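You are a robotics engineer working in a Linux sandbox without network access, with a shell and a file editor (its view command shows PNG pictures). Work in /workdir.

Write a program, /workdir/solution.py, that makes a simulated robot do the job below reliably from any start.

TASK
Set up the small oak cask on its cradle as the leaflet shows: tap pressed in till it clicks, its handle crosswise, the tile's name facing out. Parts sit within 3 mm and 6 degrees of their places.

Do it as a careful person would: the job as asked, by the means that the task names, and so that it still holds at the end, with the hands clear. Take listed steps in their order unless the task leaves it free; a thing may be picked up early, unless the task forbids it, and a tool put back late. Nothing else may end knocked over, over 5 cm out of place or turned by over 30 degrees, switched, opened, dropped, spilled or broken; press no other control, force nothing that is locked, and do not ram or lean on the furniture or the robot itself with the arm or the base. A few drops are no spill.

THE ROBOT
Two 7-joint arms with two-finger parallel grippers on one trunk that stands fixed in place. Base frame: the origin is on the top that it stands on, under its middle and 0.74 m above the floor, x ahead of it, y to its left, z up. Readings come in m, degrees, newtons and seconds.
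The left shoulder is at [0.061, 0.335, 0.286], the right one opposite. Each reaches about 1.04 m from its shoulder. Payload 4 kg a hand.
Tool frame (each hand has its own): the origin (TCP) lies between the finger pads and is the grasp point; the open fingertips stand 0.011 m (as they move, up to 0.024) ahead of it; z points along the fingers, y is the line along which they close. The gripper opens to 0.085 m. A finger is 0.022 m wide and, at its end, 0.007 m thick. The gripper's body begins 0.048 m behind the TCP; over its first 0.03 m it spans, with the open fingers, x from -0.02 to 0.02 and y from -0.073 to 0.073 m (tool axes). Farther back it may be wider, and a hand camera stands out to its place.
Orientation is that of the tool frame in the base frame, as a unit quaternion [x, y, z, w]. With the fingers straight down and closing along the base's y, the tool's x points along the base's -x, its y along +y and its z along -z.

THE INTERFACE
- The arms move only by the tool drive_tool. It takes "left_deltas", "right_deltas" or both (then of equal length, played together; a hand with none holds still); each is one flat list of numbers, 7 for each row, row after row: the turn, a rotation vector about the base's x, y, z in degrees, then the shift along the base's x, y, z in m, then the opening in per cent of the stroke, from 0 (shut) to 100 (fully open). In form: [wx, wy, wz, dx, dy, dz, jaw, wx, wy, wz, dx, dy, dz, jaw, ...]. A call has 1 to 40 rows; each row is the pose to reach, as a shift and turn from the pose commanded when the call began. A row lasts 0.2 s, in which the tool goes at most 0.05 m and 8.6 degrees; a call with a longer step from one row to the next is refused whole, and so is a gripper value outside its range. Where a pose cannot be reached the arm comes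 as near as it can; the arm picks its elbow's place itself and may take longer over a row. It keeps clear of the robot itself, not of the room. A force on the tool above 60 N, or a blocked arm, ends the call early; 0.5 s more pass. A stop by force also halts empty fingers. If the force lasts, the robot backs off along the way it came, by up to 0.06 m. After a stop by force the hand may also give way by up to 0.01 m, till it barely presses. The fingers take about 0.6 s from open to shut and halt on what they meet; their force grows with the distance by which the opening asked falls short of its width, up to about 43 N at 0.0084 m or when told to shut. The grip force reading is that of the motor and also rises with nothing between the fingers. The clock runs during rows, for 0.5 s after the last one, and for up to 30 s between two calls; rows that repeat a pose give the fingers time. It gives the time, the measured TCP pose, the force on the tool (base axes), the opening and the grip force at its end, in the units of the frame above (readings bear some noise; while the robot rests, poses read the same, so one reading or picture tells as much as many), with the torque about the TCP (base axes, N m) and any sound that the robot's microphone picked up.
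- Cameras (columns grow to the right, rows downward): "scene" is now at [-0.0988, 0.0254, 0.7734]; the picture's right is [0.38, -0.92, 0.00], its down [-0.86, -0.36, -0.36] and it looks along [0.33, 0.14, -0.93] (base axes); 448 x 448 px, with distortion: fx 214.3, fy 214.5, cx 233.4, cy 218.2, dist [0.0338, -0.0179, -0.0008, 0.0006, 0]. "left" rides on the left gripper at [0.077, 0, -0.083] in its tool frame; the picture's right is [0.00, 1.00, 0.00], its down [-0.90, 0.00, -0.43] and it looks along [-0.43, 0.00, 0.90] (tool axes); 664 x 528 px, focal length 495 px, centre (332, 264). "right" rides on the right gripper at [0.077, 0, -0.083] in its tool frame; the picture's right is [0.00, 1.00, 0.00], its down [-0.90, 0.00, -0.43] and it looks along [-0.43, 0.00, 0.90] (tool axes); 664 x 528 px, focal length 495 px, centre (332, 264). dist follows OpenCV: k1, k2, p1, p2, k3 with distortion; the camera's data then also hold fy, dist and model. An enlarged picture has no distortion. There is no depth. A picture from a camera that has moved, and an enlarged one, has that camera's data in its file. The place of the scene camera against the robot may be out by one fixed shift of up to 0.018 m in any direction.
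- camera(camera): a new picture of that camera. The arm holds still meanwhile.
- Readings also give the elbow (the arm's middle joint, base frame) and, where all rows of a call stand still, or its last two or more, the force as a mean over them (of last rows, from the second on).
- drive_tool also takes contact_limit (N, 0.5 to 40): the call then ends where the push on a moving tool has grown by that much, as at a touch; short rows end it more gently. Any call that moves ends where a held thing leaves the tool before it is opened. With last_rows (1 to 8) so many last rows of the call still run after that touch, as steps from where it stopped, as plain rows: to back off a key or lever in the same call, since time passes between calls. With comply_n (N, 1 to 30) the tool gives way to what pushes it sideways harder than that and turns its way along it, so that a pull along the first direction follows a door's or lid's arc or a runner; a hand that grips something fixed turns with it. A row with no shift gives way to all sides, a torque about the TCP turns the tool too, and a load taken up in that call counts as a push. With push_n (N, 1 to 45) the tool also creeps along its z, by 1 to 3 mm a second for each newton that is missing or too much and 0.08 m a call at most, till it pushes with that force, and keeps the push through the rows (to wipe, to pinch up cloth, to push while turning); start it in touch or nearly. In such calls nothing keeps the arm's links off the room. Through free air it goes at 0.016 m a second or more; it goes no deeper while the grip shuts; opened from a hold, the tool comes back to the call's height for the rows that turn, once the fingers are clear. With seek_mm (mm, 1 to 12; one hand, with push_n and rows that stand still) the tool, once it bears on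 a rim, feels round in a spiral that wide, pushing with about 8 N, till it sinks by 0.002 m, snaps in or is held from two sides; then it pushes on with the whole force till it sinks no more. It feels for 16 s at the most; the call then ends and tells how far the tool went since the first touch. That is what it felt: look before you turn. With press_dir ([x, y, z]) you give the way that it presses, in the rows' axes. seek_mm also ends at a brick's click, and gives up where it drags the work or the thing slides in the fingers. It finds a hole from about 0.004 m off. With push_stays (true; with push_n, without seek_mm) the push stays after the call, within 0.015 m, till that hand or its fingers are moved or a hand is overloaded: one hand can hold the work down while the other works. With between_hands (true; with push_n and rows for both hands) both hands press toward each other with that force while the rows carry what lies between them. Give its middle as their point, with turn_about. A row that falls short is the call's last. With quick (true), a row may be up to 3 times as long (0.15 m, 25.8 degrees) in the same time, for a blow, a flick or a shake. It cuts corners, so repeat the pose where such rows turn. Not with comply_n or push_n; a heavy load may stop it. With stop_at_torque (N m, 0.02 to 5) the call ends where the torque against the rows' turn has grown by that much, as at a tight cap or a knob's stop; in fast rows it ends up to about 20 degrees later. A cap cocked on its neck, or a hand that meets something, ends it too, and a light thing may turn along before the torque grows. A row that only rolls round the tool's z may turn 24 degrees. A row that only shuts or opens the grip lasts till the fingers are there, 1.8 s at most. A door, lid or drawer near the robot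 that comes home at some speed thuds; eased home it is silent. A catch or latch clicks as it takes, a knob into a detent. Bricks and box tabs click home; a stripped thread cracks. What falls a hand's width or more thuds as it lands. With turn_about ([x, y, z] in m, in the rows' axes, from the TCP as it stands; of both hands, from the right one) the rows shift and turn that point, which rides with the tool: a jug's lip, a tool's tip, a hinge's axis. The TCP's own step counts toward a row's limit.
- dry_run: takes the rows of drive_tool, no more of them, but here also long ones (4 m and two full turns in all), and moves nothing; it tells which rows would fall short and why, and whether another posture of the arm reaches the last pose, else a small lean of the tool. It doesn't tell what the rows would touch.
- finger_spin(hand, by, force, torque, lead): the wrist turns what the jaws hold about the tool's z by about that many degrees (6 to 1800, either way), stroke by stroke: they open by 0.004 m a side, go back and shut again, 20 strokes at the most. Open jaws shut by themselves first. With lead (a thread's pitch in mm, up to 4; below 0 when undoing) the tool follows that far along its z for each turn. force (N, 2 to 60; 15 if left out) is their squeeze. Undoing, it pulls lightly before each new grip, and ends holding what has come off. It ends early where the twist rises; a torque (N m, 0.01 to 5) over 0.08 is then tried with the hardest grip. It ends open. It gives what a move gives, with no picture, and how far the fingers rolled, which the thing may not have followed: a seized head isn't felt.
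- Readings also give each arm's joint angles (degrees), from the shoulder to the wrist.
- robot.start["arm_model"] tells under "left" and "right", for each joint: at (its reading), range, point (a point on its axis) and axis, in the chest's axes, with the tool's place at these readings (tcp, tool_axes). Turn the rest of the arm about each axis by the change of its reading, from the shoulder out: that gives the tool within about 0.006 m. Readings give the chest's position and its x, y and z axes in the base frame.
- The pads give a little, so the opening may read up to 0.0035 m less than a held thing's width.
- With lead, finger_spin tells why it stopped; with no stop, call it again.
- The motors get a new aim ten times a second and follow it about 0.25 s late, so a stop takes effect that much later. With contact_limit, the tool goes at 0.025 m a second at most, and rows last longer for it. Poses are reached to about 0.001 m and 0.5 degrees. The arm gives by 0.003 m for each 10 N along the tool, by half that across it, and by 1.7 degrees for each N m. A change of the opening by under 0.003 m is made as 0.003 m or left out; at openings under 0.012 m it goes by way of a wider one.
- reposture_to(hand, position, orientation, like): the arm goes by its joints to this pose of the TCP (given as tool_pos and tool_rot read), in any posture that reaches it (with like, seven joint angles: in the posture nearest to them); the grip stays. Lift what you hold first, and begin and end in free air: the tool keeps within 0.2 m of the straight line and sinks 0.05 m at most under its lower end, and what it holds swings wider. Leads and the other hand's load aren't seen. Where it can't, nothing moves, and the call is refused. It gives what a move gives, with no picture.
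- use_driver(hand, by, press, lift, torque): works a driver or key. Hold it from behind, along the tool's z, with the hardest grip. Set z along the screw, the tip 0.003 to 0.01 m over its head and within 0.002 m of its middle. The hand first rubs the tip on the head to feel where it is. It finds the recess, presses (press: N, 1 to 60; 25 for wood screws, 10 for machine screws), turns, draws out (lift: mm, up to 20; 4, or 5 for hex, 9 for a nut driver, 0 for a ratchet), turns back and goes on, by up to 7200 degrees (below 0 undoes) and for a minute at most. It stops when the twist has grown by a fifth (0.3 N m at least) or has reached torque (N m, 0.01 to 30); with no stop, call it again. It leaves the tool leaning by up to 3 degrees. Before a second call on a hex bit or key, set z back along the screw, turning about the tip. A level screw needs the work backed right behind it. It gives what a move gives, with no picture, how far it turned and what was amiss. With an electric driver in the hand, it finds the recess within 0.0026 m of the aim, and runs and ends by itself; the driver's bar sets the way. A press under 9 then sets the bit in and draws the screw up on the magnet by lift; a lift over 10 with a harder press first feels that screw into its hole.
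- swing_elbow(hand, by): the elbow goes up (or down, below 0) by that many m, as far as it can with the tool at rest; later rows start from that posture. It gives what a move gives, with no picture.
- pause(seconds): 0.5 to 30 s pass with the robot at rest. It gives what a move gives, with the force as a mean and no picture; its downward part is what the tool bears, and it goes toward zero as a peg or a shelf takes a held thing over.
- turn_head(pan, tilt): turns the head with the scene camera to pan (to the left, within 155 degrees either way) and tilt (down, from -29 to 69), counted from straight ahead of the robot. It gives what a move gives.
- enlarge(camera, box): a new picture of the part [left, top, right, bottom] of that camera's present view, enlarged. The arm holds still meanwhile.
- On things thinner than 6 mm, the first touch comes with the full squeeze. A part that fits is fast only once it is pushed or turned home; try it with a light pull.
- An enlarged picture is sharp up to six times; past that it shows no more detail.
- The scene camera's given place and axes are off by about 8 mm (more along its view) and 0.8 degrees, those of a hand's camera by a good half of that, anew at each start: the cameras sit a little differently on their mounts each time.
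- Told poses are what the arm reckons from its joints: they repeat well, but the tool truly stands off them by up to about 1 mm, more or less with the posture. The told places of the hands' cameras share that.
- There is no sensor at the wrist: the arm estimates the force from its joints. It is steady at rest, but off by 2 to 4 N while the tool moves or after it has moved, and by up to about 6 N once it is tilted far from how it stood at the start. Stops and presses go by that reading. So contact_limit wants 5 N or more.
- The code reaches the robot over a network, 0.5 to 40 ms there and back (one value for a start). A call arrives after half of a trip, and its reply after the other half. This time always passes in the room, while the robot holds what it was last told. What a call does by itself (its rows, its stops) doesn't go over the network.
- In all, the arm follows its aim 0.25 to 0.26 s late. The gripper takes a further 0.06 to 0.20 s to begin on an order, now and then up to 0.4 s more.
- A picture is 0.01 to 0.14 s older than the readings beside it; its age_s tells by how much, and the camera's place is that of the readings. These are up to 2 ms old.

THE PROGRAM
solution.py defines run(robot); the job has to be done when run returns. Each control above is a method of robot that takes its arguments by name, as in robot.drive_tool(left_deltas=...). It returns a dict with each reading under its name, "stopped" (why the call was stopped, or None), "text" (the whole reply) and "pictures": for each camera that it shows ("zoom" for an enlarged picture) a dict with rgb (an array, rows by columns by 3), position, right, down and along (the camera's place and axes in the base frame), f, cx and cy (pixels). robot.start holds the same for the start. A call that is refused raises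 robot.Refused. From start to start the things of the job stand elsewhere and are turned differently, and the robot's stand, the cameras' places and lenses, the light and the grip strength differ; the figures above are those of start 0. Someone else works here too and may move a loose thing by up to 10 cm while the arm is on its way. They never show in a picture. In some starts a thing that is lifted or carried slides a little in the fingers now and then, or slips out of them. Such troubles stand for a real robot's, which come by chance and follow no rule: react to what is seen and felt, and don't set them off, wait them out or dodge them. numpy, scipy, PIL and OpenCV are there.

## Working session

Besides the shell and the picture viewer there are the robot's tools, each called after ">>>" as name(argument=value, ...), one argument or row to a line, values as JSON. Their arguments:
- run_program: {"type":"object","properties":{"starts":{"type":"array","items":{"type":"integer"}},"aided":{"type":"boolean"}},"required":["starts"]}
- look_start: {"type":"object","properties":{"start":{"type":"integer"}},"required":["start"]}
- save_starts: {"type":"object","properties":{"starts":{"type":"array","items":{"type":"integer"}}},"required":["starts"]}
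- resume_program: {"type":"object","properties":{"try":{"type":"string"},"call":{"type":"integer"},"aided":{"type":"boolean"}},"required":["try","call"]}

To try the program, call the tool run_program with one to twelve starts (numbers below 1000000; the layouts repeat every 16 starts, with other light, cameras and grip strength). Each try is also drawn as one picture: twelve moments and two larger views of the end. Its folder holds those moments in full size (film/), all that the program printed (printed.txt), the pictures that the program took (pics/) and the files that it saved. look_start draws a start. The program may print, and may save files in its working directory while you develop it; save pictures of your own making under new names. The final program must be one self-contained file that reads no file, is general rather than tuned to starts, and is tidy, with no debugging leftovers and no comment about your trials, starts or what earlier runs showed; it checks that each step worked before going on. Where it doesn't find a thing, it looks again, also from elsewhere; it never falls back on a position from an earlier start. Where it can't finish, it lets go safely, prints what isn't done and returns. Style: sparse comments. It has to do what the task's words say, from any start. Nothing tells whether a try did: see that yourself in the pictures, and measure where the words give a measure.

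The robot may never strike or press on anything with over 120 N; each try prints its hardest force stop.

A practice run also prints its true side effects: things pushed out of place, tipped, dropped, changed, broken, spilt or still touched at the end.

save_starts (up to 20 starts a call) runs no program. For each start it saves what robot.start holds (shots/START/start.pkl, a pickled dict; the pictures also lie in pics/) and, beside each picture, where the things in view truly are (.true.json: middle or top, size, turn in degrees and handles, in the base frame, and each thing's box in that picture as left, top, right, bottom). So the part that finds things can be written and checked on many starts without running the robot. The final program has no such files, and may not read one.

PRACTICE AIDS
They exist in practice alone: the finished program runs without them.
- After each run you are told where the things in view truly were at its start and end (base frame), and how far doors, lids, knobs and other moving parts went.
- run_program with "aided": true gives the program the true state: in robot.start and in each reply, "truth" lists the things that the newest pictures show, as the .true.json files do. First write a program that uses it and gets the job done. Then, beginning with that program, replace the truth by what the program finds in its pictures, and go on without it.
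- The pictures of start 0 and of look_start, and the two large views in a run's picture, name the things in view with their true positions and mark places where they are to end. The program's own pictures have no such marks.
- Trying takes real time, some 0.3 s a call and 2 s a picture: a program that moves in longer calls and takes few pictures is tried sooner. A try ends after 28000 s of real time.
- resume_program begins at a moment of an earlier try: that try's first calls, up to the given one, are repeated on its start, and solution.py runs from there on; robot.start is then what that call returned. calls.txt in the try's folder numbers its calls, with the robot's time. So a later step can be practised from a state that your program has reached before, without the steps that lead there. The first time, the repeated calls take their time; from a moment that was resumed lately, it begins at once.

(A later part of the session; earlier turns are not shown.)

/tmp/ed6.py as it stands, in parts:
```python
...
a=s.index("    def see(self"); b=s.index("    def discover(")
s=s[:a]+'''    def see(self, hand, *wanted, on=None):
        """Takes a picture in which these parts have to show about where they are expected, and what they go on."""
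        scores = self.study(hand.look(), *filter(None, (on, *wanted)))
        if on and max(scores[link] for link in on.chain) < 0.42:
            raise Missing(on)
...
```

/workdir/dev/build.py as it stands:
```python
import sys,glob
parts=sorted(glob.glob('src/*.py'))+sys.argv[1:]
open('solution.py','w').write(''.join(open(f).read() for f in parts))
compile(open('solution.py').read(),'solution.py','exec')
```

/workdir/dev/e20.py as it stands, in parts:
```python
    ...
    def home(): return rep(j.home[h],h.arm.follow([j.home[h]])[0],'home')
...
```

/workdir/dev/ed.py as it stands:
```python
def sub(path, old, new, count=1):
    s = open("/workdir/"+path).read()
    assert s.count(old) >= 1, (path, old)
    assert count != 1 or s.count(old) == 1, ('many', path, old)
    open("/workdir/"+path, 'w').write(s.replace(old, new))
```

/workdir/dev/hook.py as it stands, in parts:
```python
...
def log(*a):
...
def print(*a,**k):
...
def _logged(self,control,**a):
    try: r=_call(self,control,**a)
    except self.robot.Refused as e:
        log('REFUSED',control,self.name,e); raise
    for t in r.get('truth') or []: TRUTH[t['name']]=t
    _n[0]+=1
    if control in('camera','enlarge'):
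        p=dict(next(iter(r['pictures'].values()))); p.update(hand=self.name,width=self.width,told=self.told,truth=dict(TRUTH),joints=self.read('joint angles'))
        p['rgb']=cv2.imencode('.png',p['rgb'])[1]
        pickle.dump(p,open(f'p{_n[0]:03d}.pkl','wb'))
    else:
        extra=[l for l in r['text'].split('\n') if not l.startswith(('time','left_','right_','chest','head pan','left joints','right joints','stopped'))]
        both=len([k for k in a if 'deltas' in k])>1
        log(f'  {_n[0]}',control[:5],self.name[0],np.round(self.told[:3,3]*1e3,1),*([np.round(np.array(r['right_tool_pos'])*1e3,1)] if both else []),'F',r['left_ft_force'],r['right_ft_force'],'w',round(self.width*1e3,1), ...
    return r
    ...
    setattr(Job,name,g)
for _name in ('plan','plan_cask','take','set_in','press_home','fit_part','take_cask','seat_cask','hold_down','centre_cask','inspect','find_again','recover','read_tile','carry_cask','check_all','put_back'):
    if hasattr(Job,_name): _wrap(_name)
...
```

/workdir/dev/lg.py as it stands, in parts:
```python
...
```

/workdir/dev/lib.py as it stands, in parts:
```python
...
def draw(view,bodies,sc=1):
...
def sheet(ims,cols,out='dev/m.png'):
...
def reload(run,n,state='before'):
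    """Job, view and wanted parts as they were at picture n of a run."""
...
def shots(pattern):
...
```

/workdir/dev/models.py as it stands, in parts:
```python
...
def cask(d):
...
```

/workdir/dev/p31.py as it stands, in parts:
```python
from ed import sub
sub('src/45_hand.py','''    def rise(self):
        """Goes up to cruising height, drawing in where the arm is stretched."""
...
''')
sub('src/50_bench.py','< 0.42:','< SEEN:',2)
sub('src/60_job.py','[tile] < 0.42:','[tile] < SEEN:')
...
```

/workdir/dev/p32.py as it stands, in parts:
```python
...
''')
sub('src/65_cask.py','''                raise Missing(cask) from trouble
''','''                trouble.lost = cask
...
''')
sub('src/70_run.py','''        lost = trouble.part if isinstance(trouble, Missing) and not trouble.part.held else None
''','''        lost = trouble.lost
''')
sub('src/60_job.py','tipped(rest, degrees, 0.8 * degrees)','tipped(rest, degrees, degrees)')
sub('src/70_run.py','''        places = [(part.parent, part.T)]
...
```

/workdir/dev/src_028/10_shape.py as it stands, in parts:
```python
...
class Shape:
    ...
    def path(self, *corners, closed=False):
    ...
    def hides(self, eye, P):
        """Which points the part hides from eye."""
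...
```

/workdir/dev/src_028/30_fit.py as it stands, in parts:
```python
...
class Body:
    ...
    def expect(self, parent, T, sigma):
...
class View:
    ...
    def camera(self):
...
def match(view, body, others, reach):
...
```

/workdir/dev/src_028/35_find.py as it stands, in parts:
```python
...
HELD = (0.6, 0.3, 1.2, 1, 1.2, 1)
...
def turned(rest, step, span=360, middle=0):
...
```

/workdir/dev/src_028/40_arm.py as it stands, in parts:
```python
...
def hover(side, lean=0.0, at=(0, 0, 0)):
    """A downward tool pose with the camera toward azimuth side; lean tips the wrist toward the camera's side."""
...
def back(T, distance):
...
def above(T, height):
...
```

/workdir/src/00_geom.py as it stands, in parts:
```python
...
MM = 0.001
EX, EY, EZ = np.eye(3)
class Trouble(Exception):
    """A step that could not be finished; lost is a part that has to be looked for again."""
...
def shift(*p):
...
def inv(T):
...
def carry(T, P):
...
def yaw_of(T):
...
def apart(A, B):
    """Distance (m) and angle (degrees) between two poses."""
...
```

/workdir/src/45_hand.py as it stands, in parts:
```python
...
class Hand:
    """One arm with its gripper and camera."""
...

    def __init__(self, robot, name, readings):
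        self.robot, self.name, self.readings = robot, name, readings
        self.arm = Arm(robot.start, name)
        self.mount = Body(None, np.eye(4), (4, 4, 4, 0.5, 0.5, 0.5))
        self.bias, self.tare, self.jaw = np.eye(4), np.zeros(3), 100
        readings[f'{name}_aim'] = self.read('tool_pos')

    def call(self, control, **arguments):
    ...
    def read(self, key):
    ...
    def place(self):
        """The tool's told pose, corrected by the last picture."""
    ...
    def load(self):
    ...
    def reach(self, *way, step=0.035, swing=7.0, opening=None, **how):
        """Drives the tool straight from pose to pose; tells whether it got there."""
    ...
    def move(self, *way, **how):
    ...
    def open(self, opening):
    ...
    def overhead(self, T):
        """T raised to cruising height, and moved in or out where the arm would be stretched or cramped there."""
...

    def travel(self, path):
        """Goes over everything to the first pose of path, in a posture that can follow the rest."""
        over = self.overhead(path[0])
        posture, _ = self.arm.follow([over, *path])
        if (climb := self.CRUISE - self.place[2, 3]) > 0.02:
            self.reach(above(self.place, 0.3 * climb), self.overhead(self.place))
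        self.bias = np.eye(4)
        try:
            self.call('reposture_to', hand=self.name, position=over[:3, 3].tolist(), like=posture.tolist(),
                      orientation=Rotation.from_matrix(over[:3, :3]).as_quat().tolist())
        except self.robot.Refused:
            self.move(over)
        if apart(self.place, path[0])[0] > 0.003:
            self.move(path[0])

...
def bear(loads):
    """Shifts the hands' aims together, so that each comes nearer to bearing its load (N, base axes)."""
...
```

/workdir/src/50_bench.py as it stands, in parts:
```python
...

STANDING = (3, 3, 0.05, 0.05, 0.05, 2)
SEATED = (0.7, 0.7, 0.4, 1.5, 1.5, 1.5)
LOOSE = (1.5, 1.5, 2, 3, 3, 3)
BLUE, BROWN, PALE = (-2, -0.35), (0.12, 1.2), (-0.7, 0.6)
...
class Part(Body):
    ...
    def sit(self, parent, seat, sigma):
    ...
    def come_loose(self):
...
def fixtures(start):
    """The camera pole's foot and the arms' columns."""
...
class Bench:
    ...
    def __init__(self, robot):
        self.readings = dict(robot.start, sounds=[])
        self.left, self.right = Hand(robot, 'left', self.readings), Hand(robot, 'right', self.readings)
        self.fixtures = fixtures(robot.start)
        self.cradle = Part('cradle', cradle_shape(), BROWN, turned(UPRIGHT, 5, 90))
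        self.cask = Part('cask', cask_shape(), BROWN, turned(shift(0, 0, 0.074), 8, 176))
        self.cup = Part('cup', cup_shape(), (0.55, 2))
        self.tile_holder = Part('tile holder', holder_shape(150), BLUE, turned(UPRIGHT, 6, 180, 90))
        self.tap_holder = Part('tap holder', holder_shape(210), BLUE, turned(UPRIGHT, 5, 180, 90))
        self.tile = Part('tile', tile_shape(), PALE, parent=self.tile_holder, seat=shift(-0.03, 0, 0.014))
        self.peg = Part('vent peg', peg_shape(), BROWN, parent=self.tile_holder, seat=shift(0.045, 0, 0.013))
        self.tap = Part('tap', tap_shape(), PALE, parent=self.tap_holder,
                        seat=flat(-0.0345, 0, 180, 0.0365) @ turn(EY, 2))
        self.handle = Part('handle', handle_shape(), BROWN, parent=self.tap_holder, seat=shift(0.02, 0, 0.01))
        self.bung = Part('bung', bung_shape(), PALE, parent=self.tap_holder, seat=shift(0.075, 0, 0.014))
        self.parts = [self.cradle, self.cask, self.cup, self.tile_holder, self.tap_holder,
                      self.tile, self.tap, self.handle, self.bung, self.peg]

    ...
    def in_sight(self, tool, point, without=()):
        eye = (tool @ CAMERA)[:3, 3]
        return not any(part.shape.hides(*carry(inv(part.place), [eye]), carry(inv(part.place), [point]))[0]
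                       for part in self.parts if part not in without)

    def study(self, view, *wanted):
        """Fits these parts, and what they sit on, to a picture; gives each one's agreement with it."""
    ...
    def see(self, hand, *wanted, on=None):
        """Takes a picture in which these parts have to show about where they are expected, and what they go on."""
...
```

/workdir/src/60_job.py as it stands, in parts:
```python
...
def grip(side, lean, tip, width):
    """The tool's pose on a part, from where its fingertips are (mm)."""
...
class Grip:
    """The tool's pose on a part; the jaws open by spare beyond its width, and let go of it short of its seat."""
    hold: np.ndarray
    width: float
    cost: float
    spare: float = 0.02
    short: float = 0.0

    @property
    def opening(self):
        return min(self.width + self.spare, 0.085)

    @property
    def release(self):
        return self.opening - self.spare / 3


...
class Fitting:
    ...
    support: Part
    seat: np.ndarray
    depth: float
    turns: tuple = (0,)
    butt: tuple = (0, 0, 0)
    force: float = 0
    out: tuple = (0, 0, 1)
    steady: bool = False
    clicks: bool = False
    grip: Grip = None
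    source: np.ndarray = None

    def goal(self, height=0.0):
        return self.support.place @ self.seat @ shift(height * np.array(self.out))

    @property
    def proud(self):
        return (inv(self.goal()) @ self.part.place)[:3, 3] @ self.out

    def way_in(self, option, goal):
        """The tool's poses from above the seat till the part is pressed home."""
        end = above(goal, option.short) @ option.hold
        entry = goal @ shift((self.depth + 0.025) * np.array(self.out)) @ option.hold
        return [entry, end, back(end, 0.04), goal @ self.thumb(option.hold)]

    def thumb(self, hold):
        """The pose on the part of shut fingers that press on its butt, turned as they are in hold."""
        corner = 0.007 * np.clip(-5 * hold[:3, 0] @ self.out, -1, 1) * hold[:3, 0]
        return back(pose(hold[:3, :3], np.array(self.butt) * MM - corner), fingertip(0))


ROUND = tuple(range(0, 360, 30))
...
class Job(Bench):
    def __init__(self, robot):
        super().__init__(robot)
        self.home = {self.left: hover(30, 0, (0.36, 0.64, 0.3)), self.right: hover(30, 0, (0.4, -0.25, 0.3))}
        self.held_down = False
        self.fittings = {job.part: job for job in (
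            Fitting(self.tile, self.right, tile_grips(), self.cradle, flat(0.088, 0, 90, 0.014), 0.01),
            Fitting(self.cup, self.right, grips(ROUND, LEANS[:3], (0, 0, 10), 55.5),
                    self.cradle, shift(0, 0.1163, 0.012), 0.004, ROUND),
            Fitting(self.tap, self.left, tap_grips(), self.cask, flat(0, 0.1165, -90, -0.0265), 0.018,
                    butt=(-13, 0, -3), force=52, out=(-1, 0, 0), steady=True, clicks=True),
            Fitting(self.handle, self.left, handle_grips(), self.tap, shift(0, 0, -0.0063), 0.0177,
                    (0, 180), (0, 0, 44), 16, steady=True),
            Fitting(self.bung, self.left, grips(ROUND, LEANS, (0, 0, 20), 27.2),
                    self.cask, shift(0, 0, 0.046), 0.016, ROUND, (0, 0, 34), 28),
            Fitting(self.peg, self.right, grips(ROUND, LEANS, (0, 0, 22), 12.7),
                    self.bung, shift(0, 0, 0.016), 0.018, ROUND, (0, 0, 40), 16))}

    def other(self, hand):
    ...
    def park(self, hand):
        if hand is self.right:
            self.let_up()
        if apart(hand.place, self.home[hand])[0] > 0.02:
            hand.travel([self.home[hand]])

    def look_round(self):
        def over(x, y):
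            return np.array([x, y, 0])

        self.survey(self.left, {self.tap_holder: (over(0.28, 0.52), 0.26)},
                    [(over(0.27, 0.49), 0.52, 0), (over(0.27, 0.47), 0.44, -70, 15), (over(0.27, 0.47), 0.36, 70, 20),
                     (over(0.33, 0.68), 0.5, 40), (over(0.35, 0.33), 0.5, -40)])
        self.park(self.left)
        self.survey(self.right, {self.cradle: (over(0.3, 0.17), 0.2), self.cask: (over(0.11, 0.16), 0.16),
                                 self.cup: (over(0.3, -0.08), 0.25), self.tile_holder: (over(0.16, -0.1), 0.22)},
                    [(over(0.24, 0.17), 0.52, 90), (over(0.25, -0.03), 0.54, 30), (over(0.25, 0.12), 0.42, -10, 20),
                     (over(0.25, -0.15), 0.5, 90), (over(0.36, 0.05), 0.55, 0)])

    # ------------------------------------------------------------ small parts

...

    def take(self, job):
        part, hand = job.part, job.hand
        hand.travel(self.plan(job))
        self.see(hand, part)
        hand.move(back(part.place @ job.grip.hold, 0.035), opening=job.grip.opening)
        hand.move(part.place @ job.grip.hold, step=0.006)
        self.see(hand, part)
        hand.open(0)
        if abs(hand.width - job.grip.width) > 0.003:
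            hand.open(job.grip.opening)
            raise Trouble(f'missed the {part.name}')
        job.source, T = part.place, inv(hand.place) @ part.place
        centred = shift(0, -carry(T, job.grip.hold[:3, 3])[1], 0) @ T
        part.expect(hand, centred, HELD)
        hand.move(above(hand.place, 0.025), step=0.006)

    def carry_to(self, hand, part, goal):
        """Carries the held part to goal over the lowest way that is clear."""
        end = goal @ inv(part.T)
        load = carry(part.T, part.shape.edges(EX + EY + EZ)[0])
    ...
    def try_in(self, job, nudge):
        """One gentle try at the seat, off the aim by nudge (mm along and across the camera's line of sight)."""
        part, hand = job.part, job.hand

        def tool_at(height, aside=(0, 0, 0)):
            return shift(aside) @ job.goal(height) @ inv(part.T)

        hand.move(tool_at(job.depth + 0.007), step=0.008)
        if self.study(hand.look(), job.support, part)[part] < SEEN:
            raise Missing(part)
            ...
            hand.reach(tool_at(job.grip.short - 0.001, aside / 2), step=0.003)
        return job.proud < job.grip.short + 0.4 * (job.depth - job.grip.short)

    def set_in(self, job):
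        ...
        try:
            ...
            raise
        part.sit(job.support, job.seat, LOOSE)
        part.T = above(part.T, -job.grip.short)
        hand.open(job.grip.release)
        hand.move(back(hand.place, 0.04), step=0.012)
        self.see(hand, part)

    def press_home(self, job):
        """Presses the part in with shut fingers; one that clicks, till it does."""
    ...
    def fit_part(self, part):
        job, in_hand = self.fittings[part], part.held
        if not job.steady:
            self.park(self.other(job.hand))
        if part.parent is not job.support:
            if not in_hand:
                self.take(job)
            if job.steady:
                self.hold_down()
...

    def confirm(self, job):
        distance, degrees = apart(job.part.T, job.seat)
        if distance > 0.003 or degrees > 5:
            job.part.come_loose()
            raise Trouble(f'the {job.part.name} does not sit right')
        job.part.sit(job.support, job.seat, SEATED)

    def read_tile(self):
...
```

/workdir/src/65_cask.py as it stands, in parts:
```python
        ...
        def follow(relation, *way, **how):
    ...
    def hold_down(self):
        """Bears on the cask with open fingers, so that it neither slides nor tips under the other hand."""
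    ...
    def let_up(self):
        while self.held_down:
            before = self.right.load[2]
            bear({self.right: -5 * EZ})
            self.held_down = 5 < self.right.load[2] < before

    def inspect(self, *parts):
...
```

View /workdir/dev/m.png

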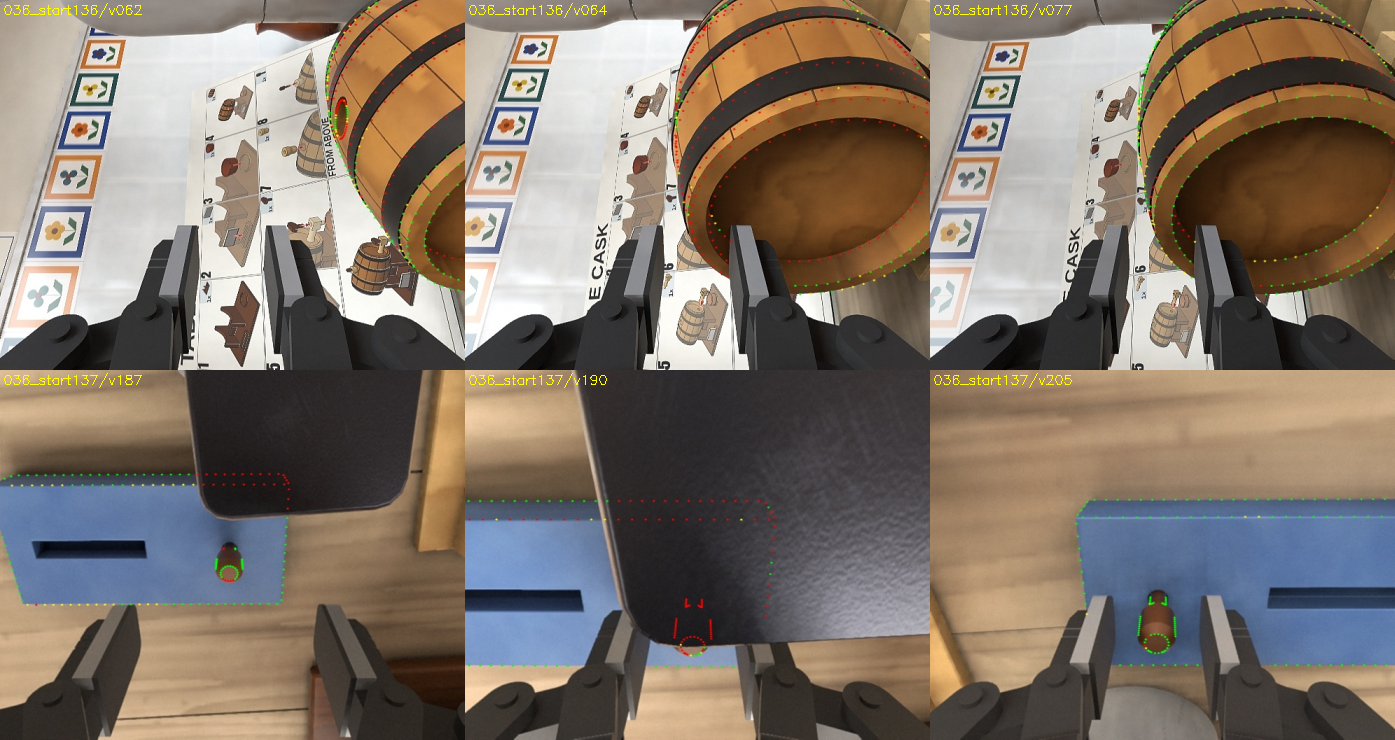

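```bash
cd /workdir && cat > dev/t36.py <<'EOF'
exec(open('dev/lib.py').read())
import itertools
from multiprocessing import Pool
def one(a):
    run,ns=a; out=[run[-7:]]
    for sz in (0.05,1.0):
        T=None
        for n in ns:
            j,v,w=reload(run,n); c=j.cask
            if T is not None: c.T=T
            c.sigma=c.sigma.copy(); c.sigma[2]=sz*MM
            s=j.study(v,c); T=c.T; out.append('%.2f'%s[c])
        out.append('z%.1f |'%(T[2,3]*1e3))
    return ' '.join(out)
jobs=[]
for run,g in itertools.groupby(shots(sys.argv[1]),key=lambda a:a[0]):
    ns=[n for _,n,s in g if s['wanted']==['cask'] and s['before']['cask']['parent'] is None][:3]
    if ns: jobs.append((run,ns))
print('\n'.join(Pool(4).map(one,jobs)))
EOF
nproc; python3 dev/t36.py '03[46]*'
```

```text
2
tart128 0.83 0.83 0.83 z74.0 | 0.79 0.83 0.72 z74.2 |
tart129 0.72 0.65 0.79 z74.0 | 0.79 0.64 0.83 z74.5 |
tart130 0.70 0.74 0.72 z74.0 | 0.80 0.78 0.79 z74.4 |
tart131 0.73 0.74 0.73 z74.0 | 0.73 0.72 0.71 z74.4 |
tart132 0.73 0.71 0.73 z74.0 | 0.74 0.77 0.80 z75.0 |
tart133 0.73 0.82 0.76 z74.0 | 0.75 0.81 0.84 z73.9 |
tart134 0.71 0.81 0.71 z74.0 | 0.71 0.81 0.70 z74.2 |
tart135 0.70 0.78 0.77 z74.0 | 0.69 0.78 0.77 z74.2 |
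tart136 0.53 0.26 0.97 z74.0 | 0.69 0.62 0.97 z74.9 |
tart137 0.72 0.78 0.78 z74.0 | 0.72 0.79 0.86 z74.6 |
tart138 0.72 0.76 0.67 z74.0 | 0.72 0.74 0.67 z74.1 |
tart139 0.80 0.78 0.80 z74.0 | 0.82 0.77 0.79 z74.2 |
```

```bash
cd /workdir && cat > dev/t37.py <<'EOF'
import re,glob,sys,numpy as np
part=sys.argv[2]
def arr(s): return np.array(s.replace(',',' ').split(),float)
out=[]
for f in sorted(glob.glob(f'runs/{sys.argv[1]}/log.txt')):
    L=open(f).read().split('\n')
    idx=[i for i,l in enumerate(L) if l.startswith(f'== set_in {part}')]
    if not idx: continue
    i=idx[0]; e=next((k for k in range(i+1,len(L)) if L[k].startswith('==')),len(L))
    sees=[k for k in range(i,e) if re.match(r'\d+ see',L[k])]
    if len(sees)<3: continue
    D=[l for l in L[sees[-2]:sees[-1]] if ' drive ' in l][:-2]
    h=1 if ' drive l' in D[0] else 2
    R=[[arr(x) for x in re.findall(r'\[([^]]*)\]',l)[:3]] for l in D]
    out.append(f[5:8]+'_'+f.split('start')[1].split('/')[0]+f' t{len(sees)-2} '+' '.join('%.1f:%.0f'%(R[0][0][2]-r[0][2],r[h][2]-R[0][h][2]) for r in R[1:]))
for k in range(0,len(out),4): print(' | '.join(o.ljust(30) for o in out[k:k+4]))
EOF
python3 dev/t37.py '0[23]*' bung; echo; python3 dev/t37.py '0[23]*' 'vent peg'; echo; python3 dev/t37.py '03*' 'handle'
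```

```text
020_32 t1 9.3:-1 16.1:8        | 020_35 t1 7.5:4 13.8:15        | 020_36 t1 8.8:0 14.1:12        | 020_37 t1 9.1:1 15.1:12       
020_38 t1 9.0:1 13.8:16        | 022_42 t1 8.8:-1 14.5:14       | 022_43 t1 9.4:2 14.4:16        | 022_44 t1 8.6:-0 14.2:13      
022_45 t1 8.1:4 13.2:18        | 022_48 t1 9.0:-0 14.1:14       | 022_50 t1 8.9:-1 14.3:13       | 028_46 t1 8.2:-1 13.4:13      
028_58 t1 9.0:0 18.4:4         | 028_59 t1 9.6:-0 14.8:14       | 028_60 t1 9.3:-0 15.5:10       | 028_61 t2 8.4:1 14.0:13       
028_62 t1 8.9:2 16.2:10        | 028_63 t1 8.9:-0 17.8:4        | 028_65 t1 9.6:0 14.2:13        | 028_71 t1 8.7:-2 13.7:14      
028_72 t1 9.5:1 14.3:15        | 036_128 t1 8.3:-0 14.7:10      | 036_129 t1 8.4:-0 13.4:13      | 036_130 t1 8.8:2 13.8:16      
036_131 t1 7.8:6 14.3:16       | 036_132 t1 9.2:1 14.1:14       | 036_133 t1 9.8:-1 15.1:11      | 036_134 t1 9.2:0 15.9:9       
036_136 t1 8.9:2 14.2:15       | 036_137 t1 8.4:-1 13.7:12      | 036_138 t1 8.5:3 13.5:15       | 036_139 t1 9.3:2 14.4:16      

020_32 t1 9.3:-1 21.2:-2       | 020_35 t1 9.3:-0 21.0:0        | 020_36 t1 9.1:0 21.0:2         | 020_37 t1 9.1:-2 20.6:1       
020_38 t1 9.2:1 20.7:3         | 022_42 t1 9.4:2 20.4:2         | 022_43 t1 9.2:-0 19.6:2        | 022_44 t1 8.8:1 20.5:3        
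022_45 t1 9.4:1 21.0:0         | 022_48 t1 9.2:2 20.0:3         | 022_50 t1 9.4:-1 20.5:2        | 028_46 t1 8.3:2 19.3:4        
028_58 t1 9.3:2 19.6:2         | 028_59 t1 9.7:0 21.1:0         | 028_60 t1 9.7:-0 20.3:2        | 028_61 t1 9.8:1 21.3:0        
028_62 t1 9.1:0 20.9:1         | 028_63 t1 9.7:0 20.8:-1        | 028_65 t1 9.2:-1 19.7:1        | 028_71 t1 9.2:0 20.7:1        
028_72 t1 9.1:-0 19.0:3        | 036_128 t1 8.8:0 20.1:4        | 036_129 t1 9.5:-0 20.4:-0      | 036_130 t1 9.0:0 20.6:0       
036_132 t1 9.1:0 20.8:-1       | 036_133 t1 9.6:-0 20.1:2       | 036_134 t1 8.6:2 21.1:0        | 036_136 t1 9.1:-1 18.8:4      
036_137 t1 9.4:-0 20.9:1       | 036_138 t1 8.6:0 19.6:3        | 036_139 t1 9.1:1 20.8:-1      

036_128 t1 8.9:0 10.5:-1       | 036_129 t1 9.6:-1 20.7:-1      | 036_130 t1 8.3:3 17.6:10       | 036_131 t1 8.9:1 19.4:4       
036_132 t1 9.0:-0 20.3:3       | 036_133 t1 9.3:1 20.8:-0       | 036_134 t3 8.3:-0 18.9:3       | 036_136 t1 8.5:1 19.1:5       
036_137 t1 8.7:0 19.8:0        | 036_138 t1 7.7:3 20.8:2        | 036_139 t1 8.4:1 19.6:2       
```

```bash
cd /workdir && cp -r src dev/src_036 && cat > dev/p40.py <<'EOF'
from ed import sub
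H='src/45_hand.py'; J='src/60_job.py'; C='src/65_cask.py'; R='src/70_run.py'; B='src/50_bench.py'
sub(H,'''    def __init__(self, robot, name, readings):
        self.robot, self.name, self.readings = robot, name, readings
''','''    def __init__(self, robot, name, readings, home):
        self.robot, self.name, self.readings, self.home = robot, name, readings, home
''')
sub(H,'''    def travel(self, path):
        """Goes over everything to the first pose of path, in a posture that can follow the rest."""
        over = self.overhead(path[0])
        posture, _ = self.arm.follow([over, *path])
        if (climb := self.CRUISE - self.place[2, 3]) > 0.02:
            self.reach(above(self.place, 0.3 * climb), self.overhead(self.place))
        self.bias = np.eye(4)
        try:
            self.call('reposture_to', hand=self.name, position=over[:3, 3].tolist(), like=posture.tolist(),
                      orientation=Rotation.from_matrix(over[:3, :3]).as_quat().tolist())
        except self.robot.Refused:
            self.move(over)
        if apart(self.place, path[0])[0] > 0.003:
''','''    def reposture(self, *path):
        """Goes by the joints to the first pose of path; tells whether it stands in a posture that can follow the rest."""
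        posture, _ = self.arm.follow(path)
        try:
            reply = self.call('reposture_to', hand=self.name, position=path[0][:3, 3].tolist(), like=posture.tolist(),
                              orientation=Rotation.from_matrix(path[0][:3, :3]).as_quat().tolist())
        except self.robot.Refused:
            return False
        if reply['stopped']:
            raise Trouble(f'the {self.name} hand was stopped on its way')
        return np.abs(self.read('joint angles') - posture)[3:].max() < 50

    def travel(self, path):
        """Goes over everything to the first pose of path, by a detour where there is no straight way."""
        over = self.overhead(path[0])
        if (climb := self.CRUISE - self.place[2, 3]) > 0.02:
            self.reach(above(self.place, 0.3 * climb), self.overhead(self.place))
        self.bias = np.eye(4)
        for detour in (self.home, above(over, 0.08), above(self.home, 0.08)):
            if self.reposture(over, *path):
                break
            self.reposture(detour, over, *path) if detour is not self.home else self.reposture(detour)
        else:
            self.move(over)
        if apart(self.place, path[0])[0] > 0.003:
''')
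sub(H,'''        for detour in (self.home, above(over, 0.08), above(self.home, 0.08)):
            if self.reposture(over, *path):
                break
            self.reposture(detour, over, *path) if detour is not self.home else self.reposture(detour)
        else:
            self.move(over)
''','''        for detour in ([], [self.home], [above(over, 0.08), *path], [above(self.home, 0.08)]):
            if detour:
                self.reposture(*detour)
            if self.reposture(over, *path):
                break
        else:
            self.move(over)
''')
sub(B,'''        self.left, self.right = Hand(robot, 'left', self.readings), Hand(robot, 'right', self.readings)
''','''        self.left = Hand(robot, 'left', self.readings, hover(30, 0, (0.36, 0.64, 0.3)))
        self.right = Hand(robot, 'right', self.readings, hover(30, 0, (0.4, -0.25, 0.3)))
''')
sub(J,'''        self.home = {self.left: hover(30, 0, (0.36, 0.64, 0.3)), self.right: hover(30, 0, (0.4, -0.25, 0.3))}
''','')
sub(J,'''        if apart(hand.place, self.home[hand])[0] > 0.02:
            hand.travel([self.home[hand]])
''','''        if apart(hand.place, hand.home)[0] > 0.02:
            hand.travel([hand.home])
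''')
sub(B,'''        return not any(part.shape.hides(*carry(inv(part.place), [eye]), carry(inv(part.place), [point]))[0]
                       for part in self.parts if part not in without)
''','''        return not any(body.shape.hides(carry(inv(body.place), eye), carry(inv(body.place), [point]))[0]
                       for body in (self.fixtures, *self.parts) if body not in without)
''')
sub(B,'turned(shift(0, 0, 0.074), 8, 176)','turned(shift(0, 0, 0.0743), 8, 176)')
sub(B,'''STANDING = (3, 3, 0.05, 0.05, 0.05, 2)
''','''STANDING = (3, 3, 0.05, 0.05, 0.05, 2)
CHOCKED = (3, 3, 1, 0.05, 0.05, 2)
''')
sub(J,'''                    [(over(0.24, 0.17), 0.52, 90), (over(0.25, -0.03), 0.54, 30), (over(0.25, 0.12), 0.42, -10, 20),
                     (over(0.25, -0.15), 0.5, 90), (over(0.36, 0.05), 0.55, 0)])
''','''                    [(over(0.24, 0.17), 0.52, 90), (over(0.25, -0.03), 0.54, 30), (over(0.25, 0.12), 0.42, -10, 20),
                     (over(0.25, -0.15), 0.5, 90), (over(0.36, 0.05), 0.55, 0)])
        self.cask.expect(None, self.cask.T, CHOCKED)
''')
sub(J,'''        """The pose on the part of shut fingers that press on its butt, turned as they are in hold."""
''','''        """The pose on the part of shut fingers that press on its butt; beside the other hand they lean as in hold."""
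        hold = hold if self.steady else hover(yaw_of(hold))
''')
sub(C,'''        while self.held_down:
            before = self.right.load[2]
            bear({self.right: -5 * EZ})
            self.held_down = 5 < self.right.load[2] < before
''','''        if self.held_down:
            self.held_down = False
            self.right.reach(above(self.right.place, 0.005), step=0.0012, opening=0.074)
''')
# straightening
sub(J,'''    def way_in(self, option, goal):''','''    @property
    def askew(self):
        distance, degrees = apart(self.part.T, self.seat)
        return distance > 0.003 or degrees > 4

    def way_in(self, option, goal):''')
sub(J,'''    def take(self, job):
        part, hand''','''    def grasp(self, job):
        part, hand''')
sub(J,'''        part.expect(hand, centred, HELD)
        hand.move(above(hand.place, 0.025), step=0.006)
''','''        part.expect(hand, centred, HELD)

    def take(self, job):
        self.grasp(job)
        job.hand.move(above(job.hand.place, 0.025), step=0.006)
''')
sub(J,'''        return job.proud < job.grip.short + 0.4 * (job.depth - job.grip.short)
''','''        return job.proud < job.grip.short + (0.6 if job.tight else 0.4) * (job.depth - job.grip.short)
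''')
sub(J,'''            raise
        part.sit(job.support, job.seat, LOOSE)
        part.T = above(part.T, -job.grip.short)
        hand.open(job.grip.release)
        hand.move(back(hand.place, 0.04), step=0.012)
        self.see(hand, part)
''','''            raise
        self.let_go(job)

    def let_go(self, job):
        part, hand = job.part, job.hand
        part.sit(job.support, job.seat, LOOSE)
        part.T = above(part.T, -job.grip.short)
        hand.open(job.grip.release)
        hand.move(back(hand.place, 0.04), step=0.012)
        self.see(hand, part)

    def straighten(self, job):
        """Turns a part that sits askew to its seat, without drawing it out."""
        self.grasp(job)
        job.hand.reach(job.goal(max(job.proud, job.grip.short)) @ inv(job.part.T), step=0.002, swing=1)
        self.let_go(job)
''')
sub(J,'''    clicks: bool = False
''','''    clicks: bool = False
    tight: bool = False
''')
sub(J,'0.016, ROUND, (0, 0, 34), 28)','0.016, ROUND, (0, 0, 34), 34, tight=True)')
sub(J,'''        if not job.steady:
            self.park(self.other(job.hand))
        if part.parent is not job.support:
''','''        if not job.steady:
            self.park(self.other(job.hand))
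        if part.parent is job.support and apart(part.T, job.seat)[1] > 4:
            self.straighten(job)
        elif part.parent is not job.support:
''')
sub(J,'''        distance, degrees = apart(job.part.T, job.seat)
        if distance > 0.003 or degrees > 5:
            job.part.come_loose()
            raise Trouble(f'the {job.part.name} does not sit right')
        job.part.sit(job.support, job.seat, SEATED)
''','''        if job.askew:
            if apart(job.part.T, job.seat)[0] > max(job.depth / 2, 0.003):
                job.part.come_loose()
            raise Trouble(f'the {job.part.name} does not sit right')
        job.part.sit(job.support, job.seat, SEATED)
        job.force = 0
''')
sub(R,'''            if part.parent is not job.support:
                self.fit_part(part)
''','''            if part.parent is not job.support or job.askew:
                self.fit_part(part)
''')
EOF
PYTHONPATH=dev python3 dev/p40.py && python3 dev/build.py dev/hook.py && sed -n '/def fit_part/,/def read_tile/p' src/60_job.py
```

```text
    def fit_part(self, part):
        job, in_hand = self.fittings[part], part.held
        if not job.steady:
            self.park(self.other(job.hand))
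        if part.parent is job.support and apart(part.T, job.seat)[1] > 4:
            self.straighten(job)
        elif part.parent is not job.support:
            if not in_hand:
                self.take(job)
            if job.steady:
                self.hold_down()
            if in_hand:
                job.hand.travel([above(T, 0.03) for T in job.way_in(job.grip, job.goal())])
            self.set_in(job)
        if job.force:
            if job.steady:
                self.hold_down()
            self.press_home(job)
        self.confirm(job)

    def confirm(self, job):
        if job.askew:
            if apart(job.part.T, job.seat)[0] > max(job.depth / 2, 0.003):
                job.part.come_loose()
            raise Trouble(f'the {job.part.name} does not sit right')
        job.part.sit(job.support, job.seat, SEATED)
        job.force = 0

    def read_tile(self):
```

```bash
cd /workdir && cat > dev/p41.py <<'EOF'
from ed import sub
J='src/60_job.py'
sub(J,'''        if not job.steady:
            self.park(self.other(job.hand))
        if part.parent is job.support and apart(part.T, job.seat)[1] > 4:
            self.straighten(job)
        elif part.parent is not job.support:
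            if not in_hand:
                self.take(job)
            if job.steady:
                self.hold_down()
            if in_hand:
                job.hand.travel([above(T, 0.03) for T in job.way_in(job.grip, job.goal())])
            self.set_in(job)
        if job.force:
            if job.steady:
                self.hold_down()
            self.press_home(job)
''','''        if not (job.steady and job.force):
            self.park(self.other(job.hand))
        if part.parent is not job.support:
            if not in_hand:
                self.take(job)
            self.back_up(job)
            if in_hand:
                job.hand.travel([above(T, 0.03) for T in job.way_in(job.grip, job.goal())])
            self.set_in(job)
        elif job.askew and not job.clicks:
            self.back_up(job)
            self.straighten(job)
        if job.force:
            self.back_up(job)
            self.press_home(job)
''')
sub(J,'''    def fit_part(self, part):''','''    def back_up(self, job):
        if job.steady and job.force:
            self.hold_down()

    def fit_part(self, part):''')
sub(J,'job.goal(max(job.proud, job.grip.short))','job.goal(job.grip.short)')
sub('dev/hook.py',"'check_all','put_back')","'check_all','put_back','straighten')")
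sub('dev/hook.py',"('STOP '+r['stopped'][:150]) if r['stopped'] else '',","('STOP '+r['stopped'][:150]) if r['stopped'] else '',('UNLIKE '+str(np.round(a['like']))) if 'like' in a and np.abs(self.read('joint angles')-a['like'])[3:].max()>25 else '',")
EOF
PYTHONPATH=dev python3 dev/p41.py && python3 dev/build.py dev/hook.py && python3 dev/t15.py 0 1 2 3 4 5 6 7 8 9 10 11 12 13 14 15 | cut -d'|' -f1,6,7
```

```text
0 tile 103>90 L15 8/23 8/6 w15 | bung 47>60 L15 11/30 8/30 w15 |  peg 103>90 13/25 6/29 w15
1 tile 58>90 L15 8/28 8/6 w15 | bung 110>120 14/30 10/30 w15 |  peg 58>60 13/30 6/29 w15
2 tile 127>90 10/19 10/16 w15 | bung 111>120 14/30 10/30 w15 |  peg 7>-0 13/16 6/29 w15
3 tile 73>90 10/30 10/16 w15 | bung 66>60 L15 11/30 8/30 w15 |  peg 103>90 13/30 6/29 w15
4 tile 76>90 L15 8/30 8/6 w15 | bung 107>120 14/30 10/30 w15 |  peg 76>90 13/30 6/29 w15
5 tile 101>90 10/30 10/16 w8 | bung 29>30 L15 11/30 6/30 w15 |  peg 101>90 13/30 6/29 w15
6 tile 114>90 L15 8/28 8/6 w9 | bung 61>60 14/30 10/30 w15 |  peg 114>120 13/22 6/29 w9
7 tile 88>90 10/30 10/16 w10 | bung 67>60 L15 11/30 8/30 w15 |  peg 118>120 13/30 6/29 w15
8 tile 74>90 L30 5/18 5/5 w15 | bung 38>30 L15 11/30 6/30 w15 |  peg 104>90 L15 11/24 5/26 w15
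9 tile 86>90 L15 8/13 8/6 w15 | bung -95>-90 14/30 11/30 w15 |  peg 116>120 13/22 6/29 w15
10 tile 110>90 L30 5/18 5/5 w10 | bung 35>30 L15 11/30 6/30 w15 |  peg 80>90 L15 11/25 5/26 w15
11 tile 96>90 10/29 10/16 w10 | bung 109>120 14/30 10/30 w15 |  peg 156>150 13/18 6/29 w15
12 tile 115>90 L15 8/30 8/6 w8 | bung 59>60 14/30 10/30 w15 |  peg 115>120 13/30 6/29 w8
13 tile 67>90 L15 8/30 8/6 w15 | bung 95>90 14/30 11/30 w12 |  peg 67>60 13/16 6/29 w15
14 tile 84>90 L15 8/17 8/6 w15 | bung 51>60 L15 11/30 8/30 w15 |  peg 144>150 13/16 6/29 w15
15 tile 95>90 10/26 10/16 w11 | bung 70>60 14/30 10/30 w15 |  peg -175>180 13/21 6/29 w15
```

```bash
cd /workdir && grep -A1 "== plan vent" runs/036_start137/log.txt; cat > dev/t38.py <<'EOF'
exec(open('dev/lib.py').read())
ims=[]
for n in (187,190):
    j,v,w=reload('036_start137',n)
    r=pickle.load(open('runs/036_start137/c153.pkl','rb'))['readings']
    j.fixtures=fixtures(r)
    print(r['head pan, tilt'],v.camera[:3,3],j.right.place[:3,3],yaw_of(j.right.place),j.in_sight(j.right.place,j.peg.place[:3,3]+0.03*EZ,(j.peg,)))
    ims.append(draw(v,[j.fixtures,j.peg]))
sheet(ims,2)
EOF
python3 dev/t38.py; python3 dev/lg.py 036_start137 184 190 J | cut -c1-150
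```

```text
== plan vent peg 184
   plan: side 176.0 180.0 lean 0.0 roll 0.0
--
== plan vent peg 199
   plan: side -4.0 -0.0 lean 0.0 roll 0.0
 184 repos l [359.6 640.4 300.5] F [-0.1 0.9 2.1] [-1.5 -0.1 0.7] w 47.3 g 0.0 J [-44 17 3 87 -1 76 17]
== take vent peg 184
== plan vent peg 184
 plan: side 176.0 180.0 lean 0.0 roll 0.0
 185 repos r [119.4 -25.1 290.4] F [-0.1 1.1 1.4] [-1.3 -1.4 0.3] w 64.4 g 0.1 J [69 2 -10 107 1 70 96]
 186 drive r [119.4 -24.4 107.5] F [-0.2 1.1 1.4] [-2.2 -2.0 -0.9] w 64.4 g 0.1 J [70 20 -10 128 6 32 90]
187 see r
 vent peg 0.84 moved [0.3 -0.0 -0 -0 0.1 0.2] seat [0.0 0 -0 -0.0 0.1 -0 ]
 188 drive r [118.6 -23.5 92.2] F [-0.1 1.1 1.5] [-0.3 -0.1 -1.5] w 32.5 g 0.0 J [73 23 -8 128 6 30 90]
 189 drive r [118.5 -23.5 57.3] F [-0.2 1.1 1.5] [0.8 -1.1 0.5] w 32.5 g 0.1 J [74 28 -6 130 8 23 89]
190 see r
 vent peg 0.13 moved [0.6 -0.1 0 0.0 -0.1 -0.1] seat [0 -0 0 0 -0 0]
!! TROUBLE in take the vent peg is not where it was expected
!! TROUBLE in fit_part the vent peg is not where it was expected
PRINT Trying again: the vent peg is not where it was expected.
== recover 190Traceback (most recent call last):
  File "/workdir/dev/t38.py", line 7, in <module>
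    print(r['head pan, tilt'],v.camera[:3,3],j.right.place[:3,3],yaw_of(j.right.place),j.in_sight(j.right.place,j.peg.place[:3,3]+0.03*EZ,(j.peg,)))
          ~^^^^^^^^^^^^^^^^^^
KeyError: 'head pan, tilt'
```

View /workdir/dev/m.png

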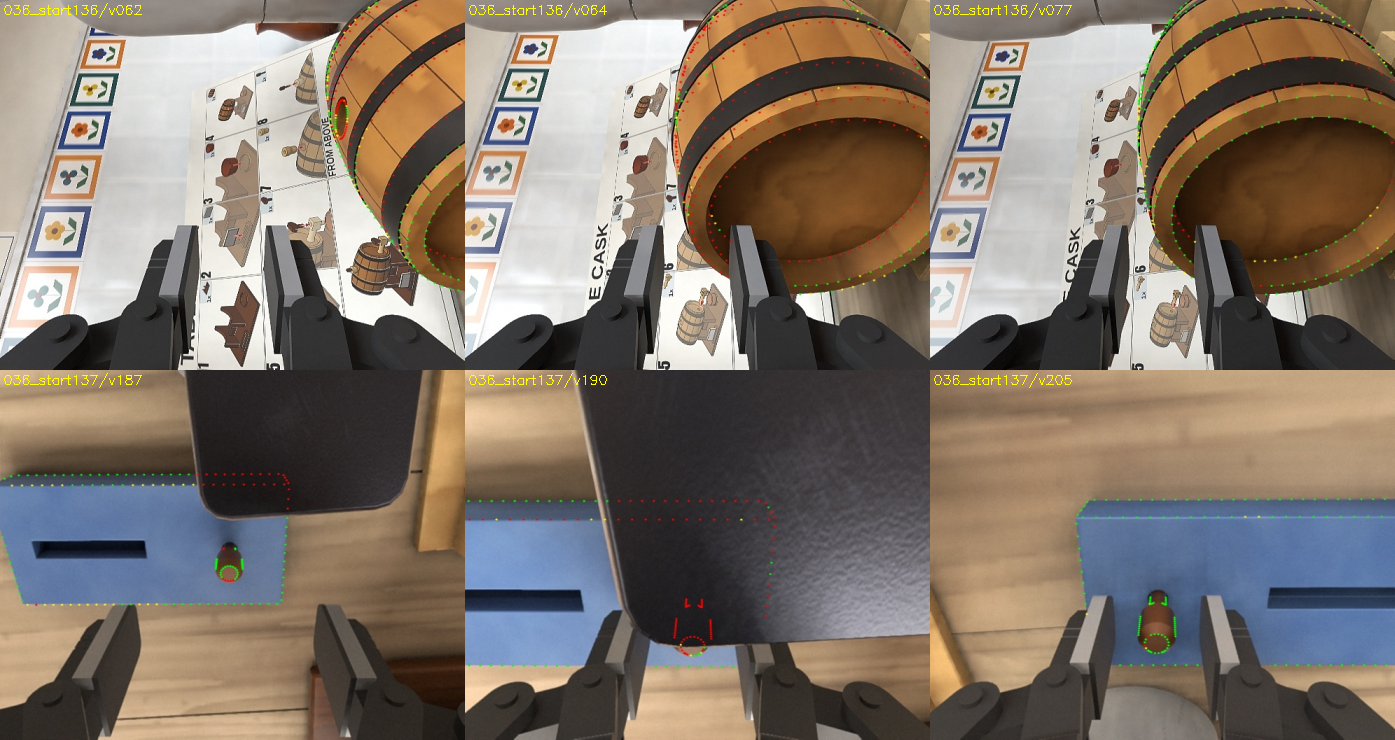

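```bash
cd /workdir && python3 - <<'EOF'
import pickle,numpy as np
r=pickle.load(open('runs/036_start137/c153.pkl','rb'))['readings']
print(list(r.keys()))
for i in (0,9,5):
    s=pickle.load(open(f'shots/{i}/start.pkl','rb')); 
    if i==0: print(list(s.keys()))
    print([l for l in s['text'].split('\n') if 'head' in l], {k:v for k,v in s.items() if 'head' in k}, np.round(s['pictures']['scene']['position'],3), np.round(s['pictures']['scene']['right'],2))
EOF
```

```text
['stopped', 'text', 'time', 'left_tool_pos', 'left_tool_rot', 'left_ft_force', 'left_torque', 'left_grip_width', 'left_finger_force', 'left_joint angles', 'left_elbow', 'right_tool_pos', 'right_tool_rot', 'right_ft_force', 'right_torque', 'right_grip_width', 'right_finger_force', 'right_joint angles', 'right_elbow', 'chest position', 'chest axes', 'arm_model', 'sounds', 'left_aim', 'right_aim', "left joints allow a turn about the tool's z of", 'taken', "right joints allow a turn about the tool's z of", 'left_mean force', 'right_mean force', 'heard', 'stopped in row 4 (right hand)', 'stopped in row 1 (right hand)']
['stopped', 'text', 'time', 'left_tool_pos', 'left_tool_rot', 'left_ft_force', 'left_torque', 'left_grip_width', 'left_finger_force', 'left_joint angles', 'left_elbow', 'right_tool_pos', 'right_tool_rot', 'right_ft_force', 'right_torque', 'right_grip_width', 'right_finger_force', 'right_joint angles', 'right_elbow', 'chest position', 'chest axes', 'head pan, tilt', 'pictures', 'arm_model']
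['head pan, tilt: [22.6, 68.8]'] {'head pan, tilt': [22.6, 68.8]} [-0.099  0.025  0.773] [ 0.38 -0.92  0.  ]
['head pan, tilt: [26.5, 67.0]'] {'head pan, tilt': [26.5, 67.0]} [-0.098  0.031  0.776] [ 0.45 -0.89  0.  ]
['head pan, tilt: [23.5, 66.8]'] {'head pan, tilt': [23.5, 66.8]} [-0.096  0.028  0.776] [ 0.4  -0.92  0.  ]
```

```bash
cd /workdir && python3 - <<'EOF'
import pickle,numpy as np,glob
for d in sorted(glob.glob('runs/036*')):
    r=pickle.load(open(sorted(glob.glob(d+'/c0*.pkl'))[0],'rb'))['readings']
    print(d[-3:],r.get('head pan, tilt'),np.round(r['chest position'],3),end=' | ')
print()
for f in sorted(glob.glob('shots/*/start.pkl')):
    s=pickle.load(open(f,'rb')); p=s['pictures']['scene']
    print(f[6:-10],s.get('head pan, tilt'),np.round(p['position'],3),round(np.degrees(np.arctan2(p['right'][0],-p['right'][1]))),end=' | ')
EOF
ls runs/036_start137/pics | head -5; cat runs/036_start137/pics/000_scene.json | head -c 600
```

```text
128 [21.4, 58.7] [-0.     0.     0.286] | 129 [28.9, 64.8] [-0.     0.     0.286] | 130 None [0.    0.    0.286] | 131 None [-0.     0.     0.286] | 132 [32.2, 68.8] [0.    0.    0.286] | 133 None [-0.    -0.     0.286] | 134 None [-0.     0.     0.286] | 135 None [0.    0.    0.286] | 136 None [ 0.    -0.     0.286] | 137 None [-0.    -0.     0.286] | 138 None [-0.     0.     0.286] | 139 [30.3, 60.1] [0.    0.    0.286] | 
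0 [22.6, 68.8] [-0.099  0.025  0.773] 23 | 1 None [ 1.06  -0.502  0.851] 134 | 10 None [1.276 1.263 0.843] -132 | 11 None [0.782 0.739 0.818] -144 | 12 None [0.626 1.205 1.395] -109 | 13 [23.3, 65.9] [-0.095  0.028  0.777] 23 | 14 None [0.576 0.246 1.399] -174 | 15 None [0.963 1.028 0.79 ] -133 | 2 None [0.716 0.81  0.672] -124 | 3 None [0.825 0.875 0.332] -128 | 4 [23.0, 64.1] [-0.092  0.029  0.779] 23 | 5 [23.5, 66.8] [-0.096  0.028  0.776] 24 | 6 [17.4, 66.9] [-0.094  0.021  0.776] 17 | 7 None [ 0.375 -0.479  0.679] 98 | 8 None [ 0.915 -1.036  1.1  ] 119 | 9 [26.5, 67.0] [-0.098  0.031  0.776] 27 | 000_left.json
000_left.png
000_right.json
000_right.png
000_scene.json
{"position": [0.5538, 0.5307, 1.3274], "right": [-0.7872, 0.6167, 0.0], "down": [0.5852, 0.7469, -0.3158], "along": [-0.1948, -0.2486, -0.9488], "f": 527.5, "cx": 233.4, "cy": 218.2, "fy": 527.9, "dist": [0.0338, -0.0179, -0.0008, 0.0006, 0], "model": "radial", "age_s": 0.077}
```

```bash
cd /workdir && sed -i "s/print(r\['head pan, tilt'\],/print(/" dev/t38.py && python3 dev/t38.py
```

```text
[ 0.04 -0.02  0.19] [ 0.12 -0.03  0.11] 175.79563368583527 True
[ 0.04 -0.02  0.14] [ 0.12 -0.02  0.06] 175.77164560817474 True
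```

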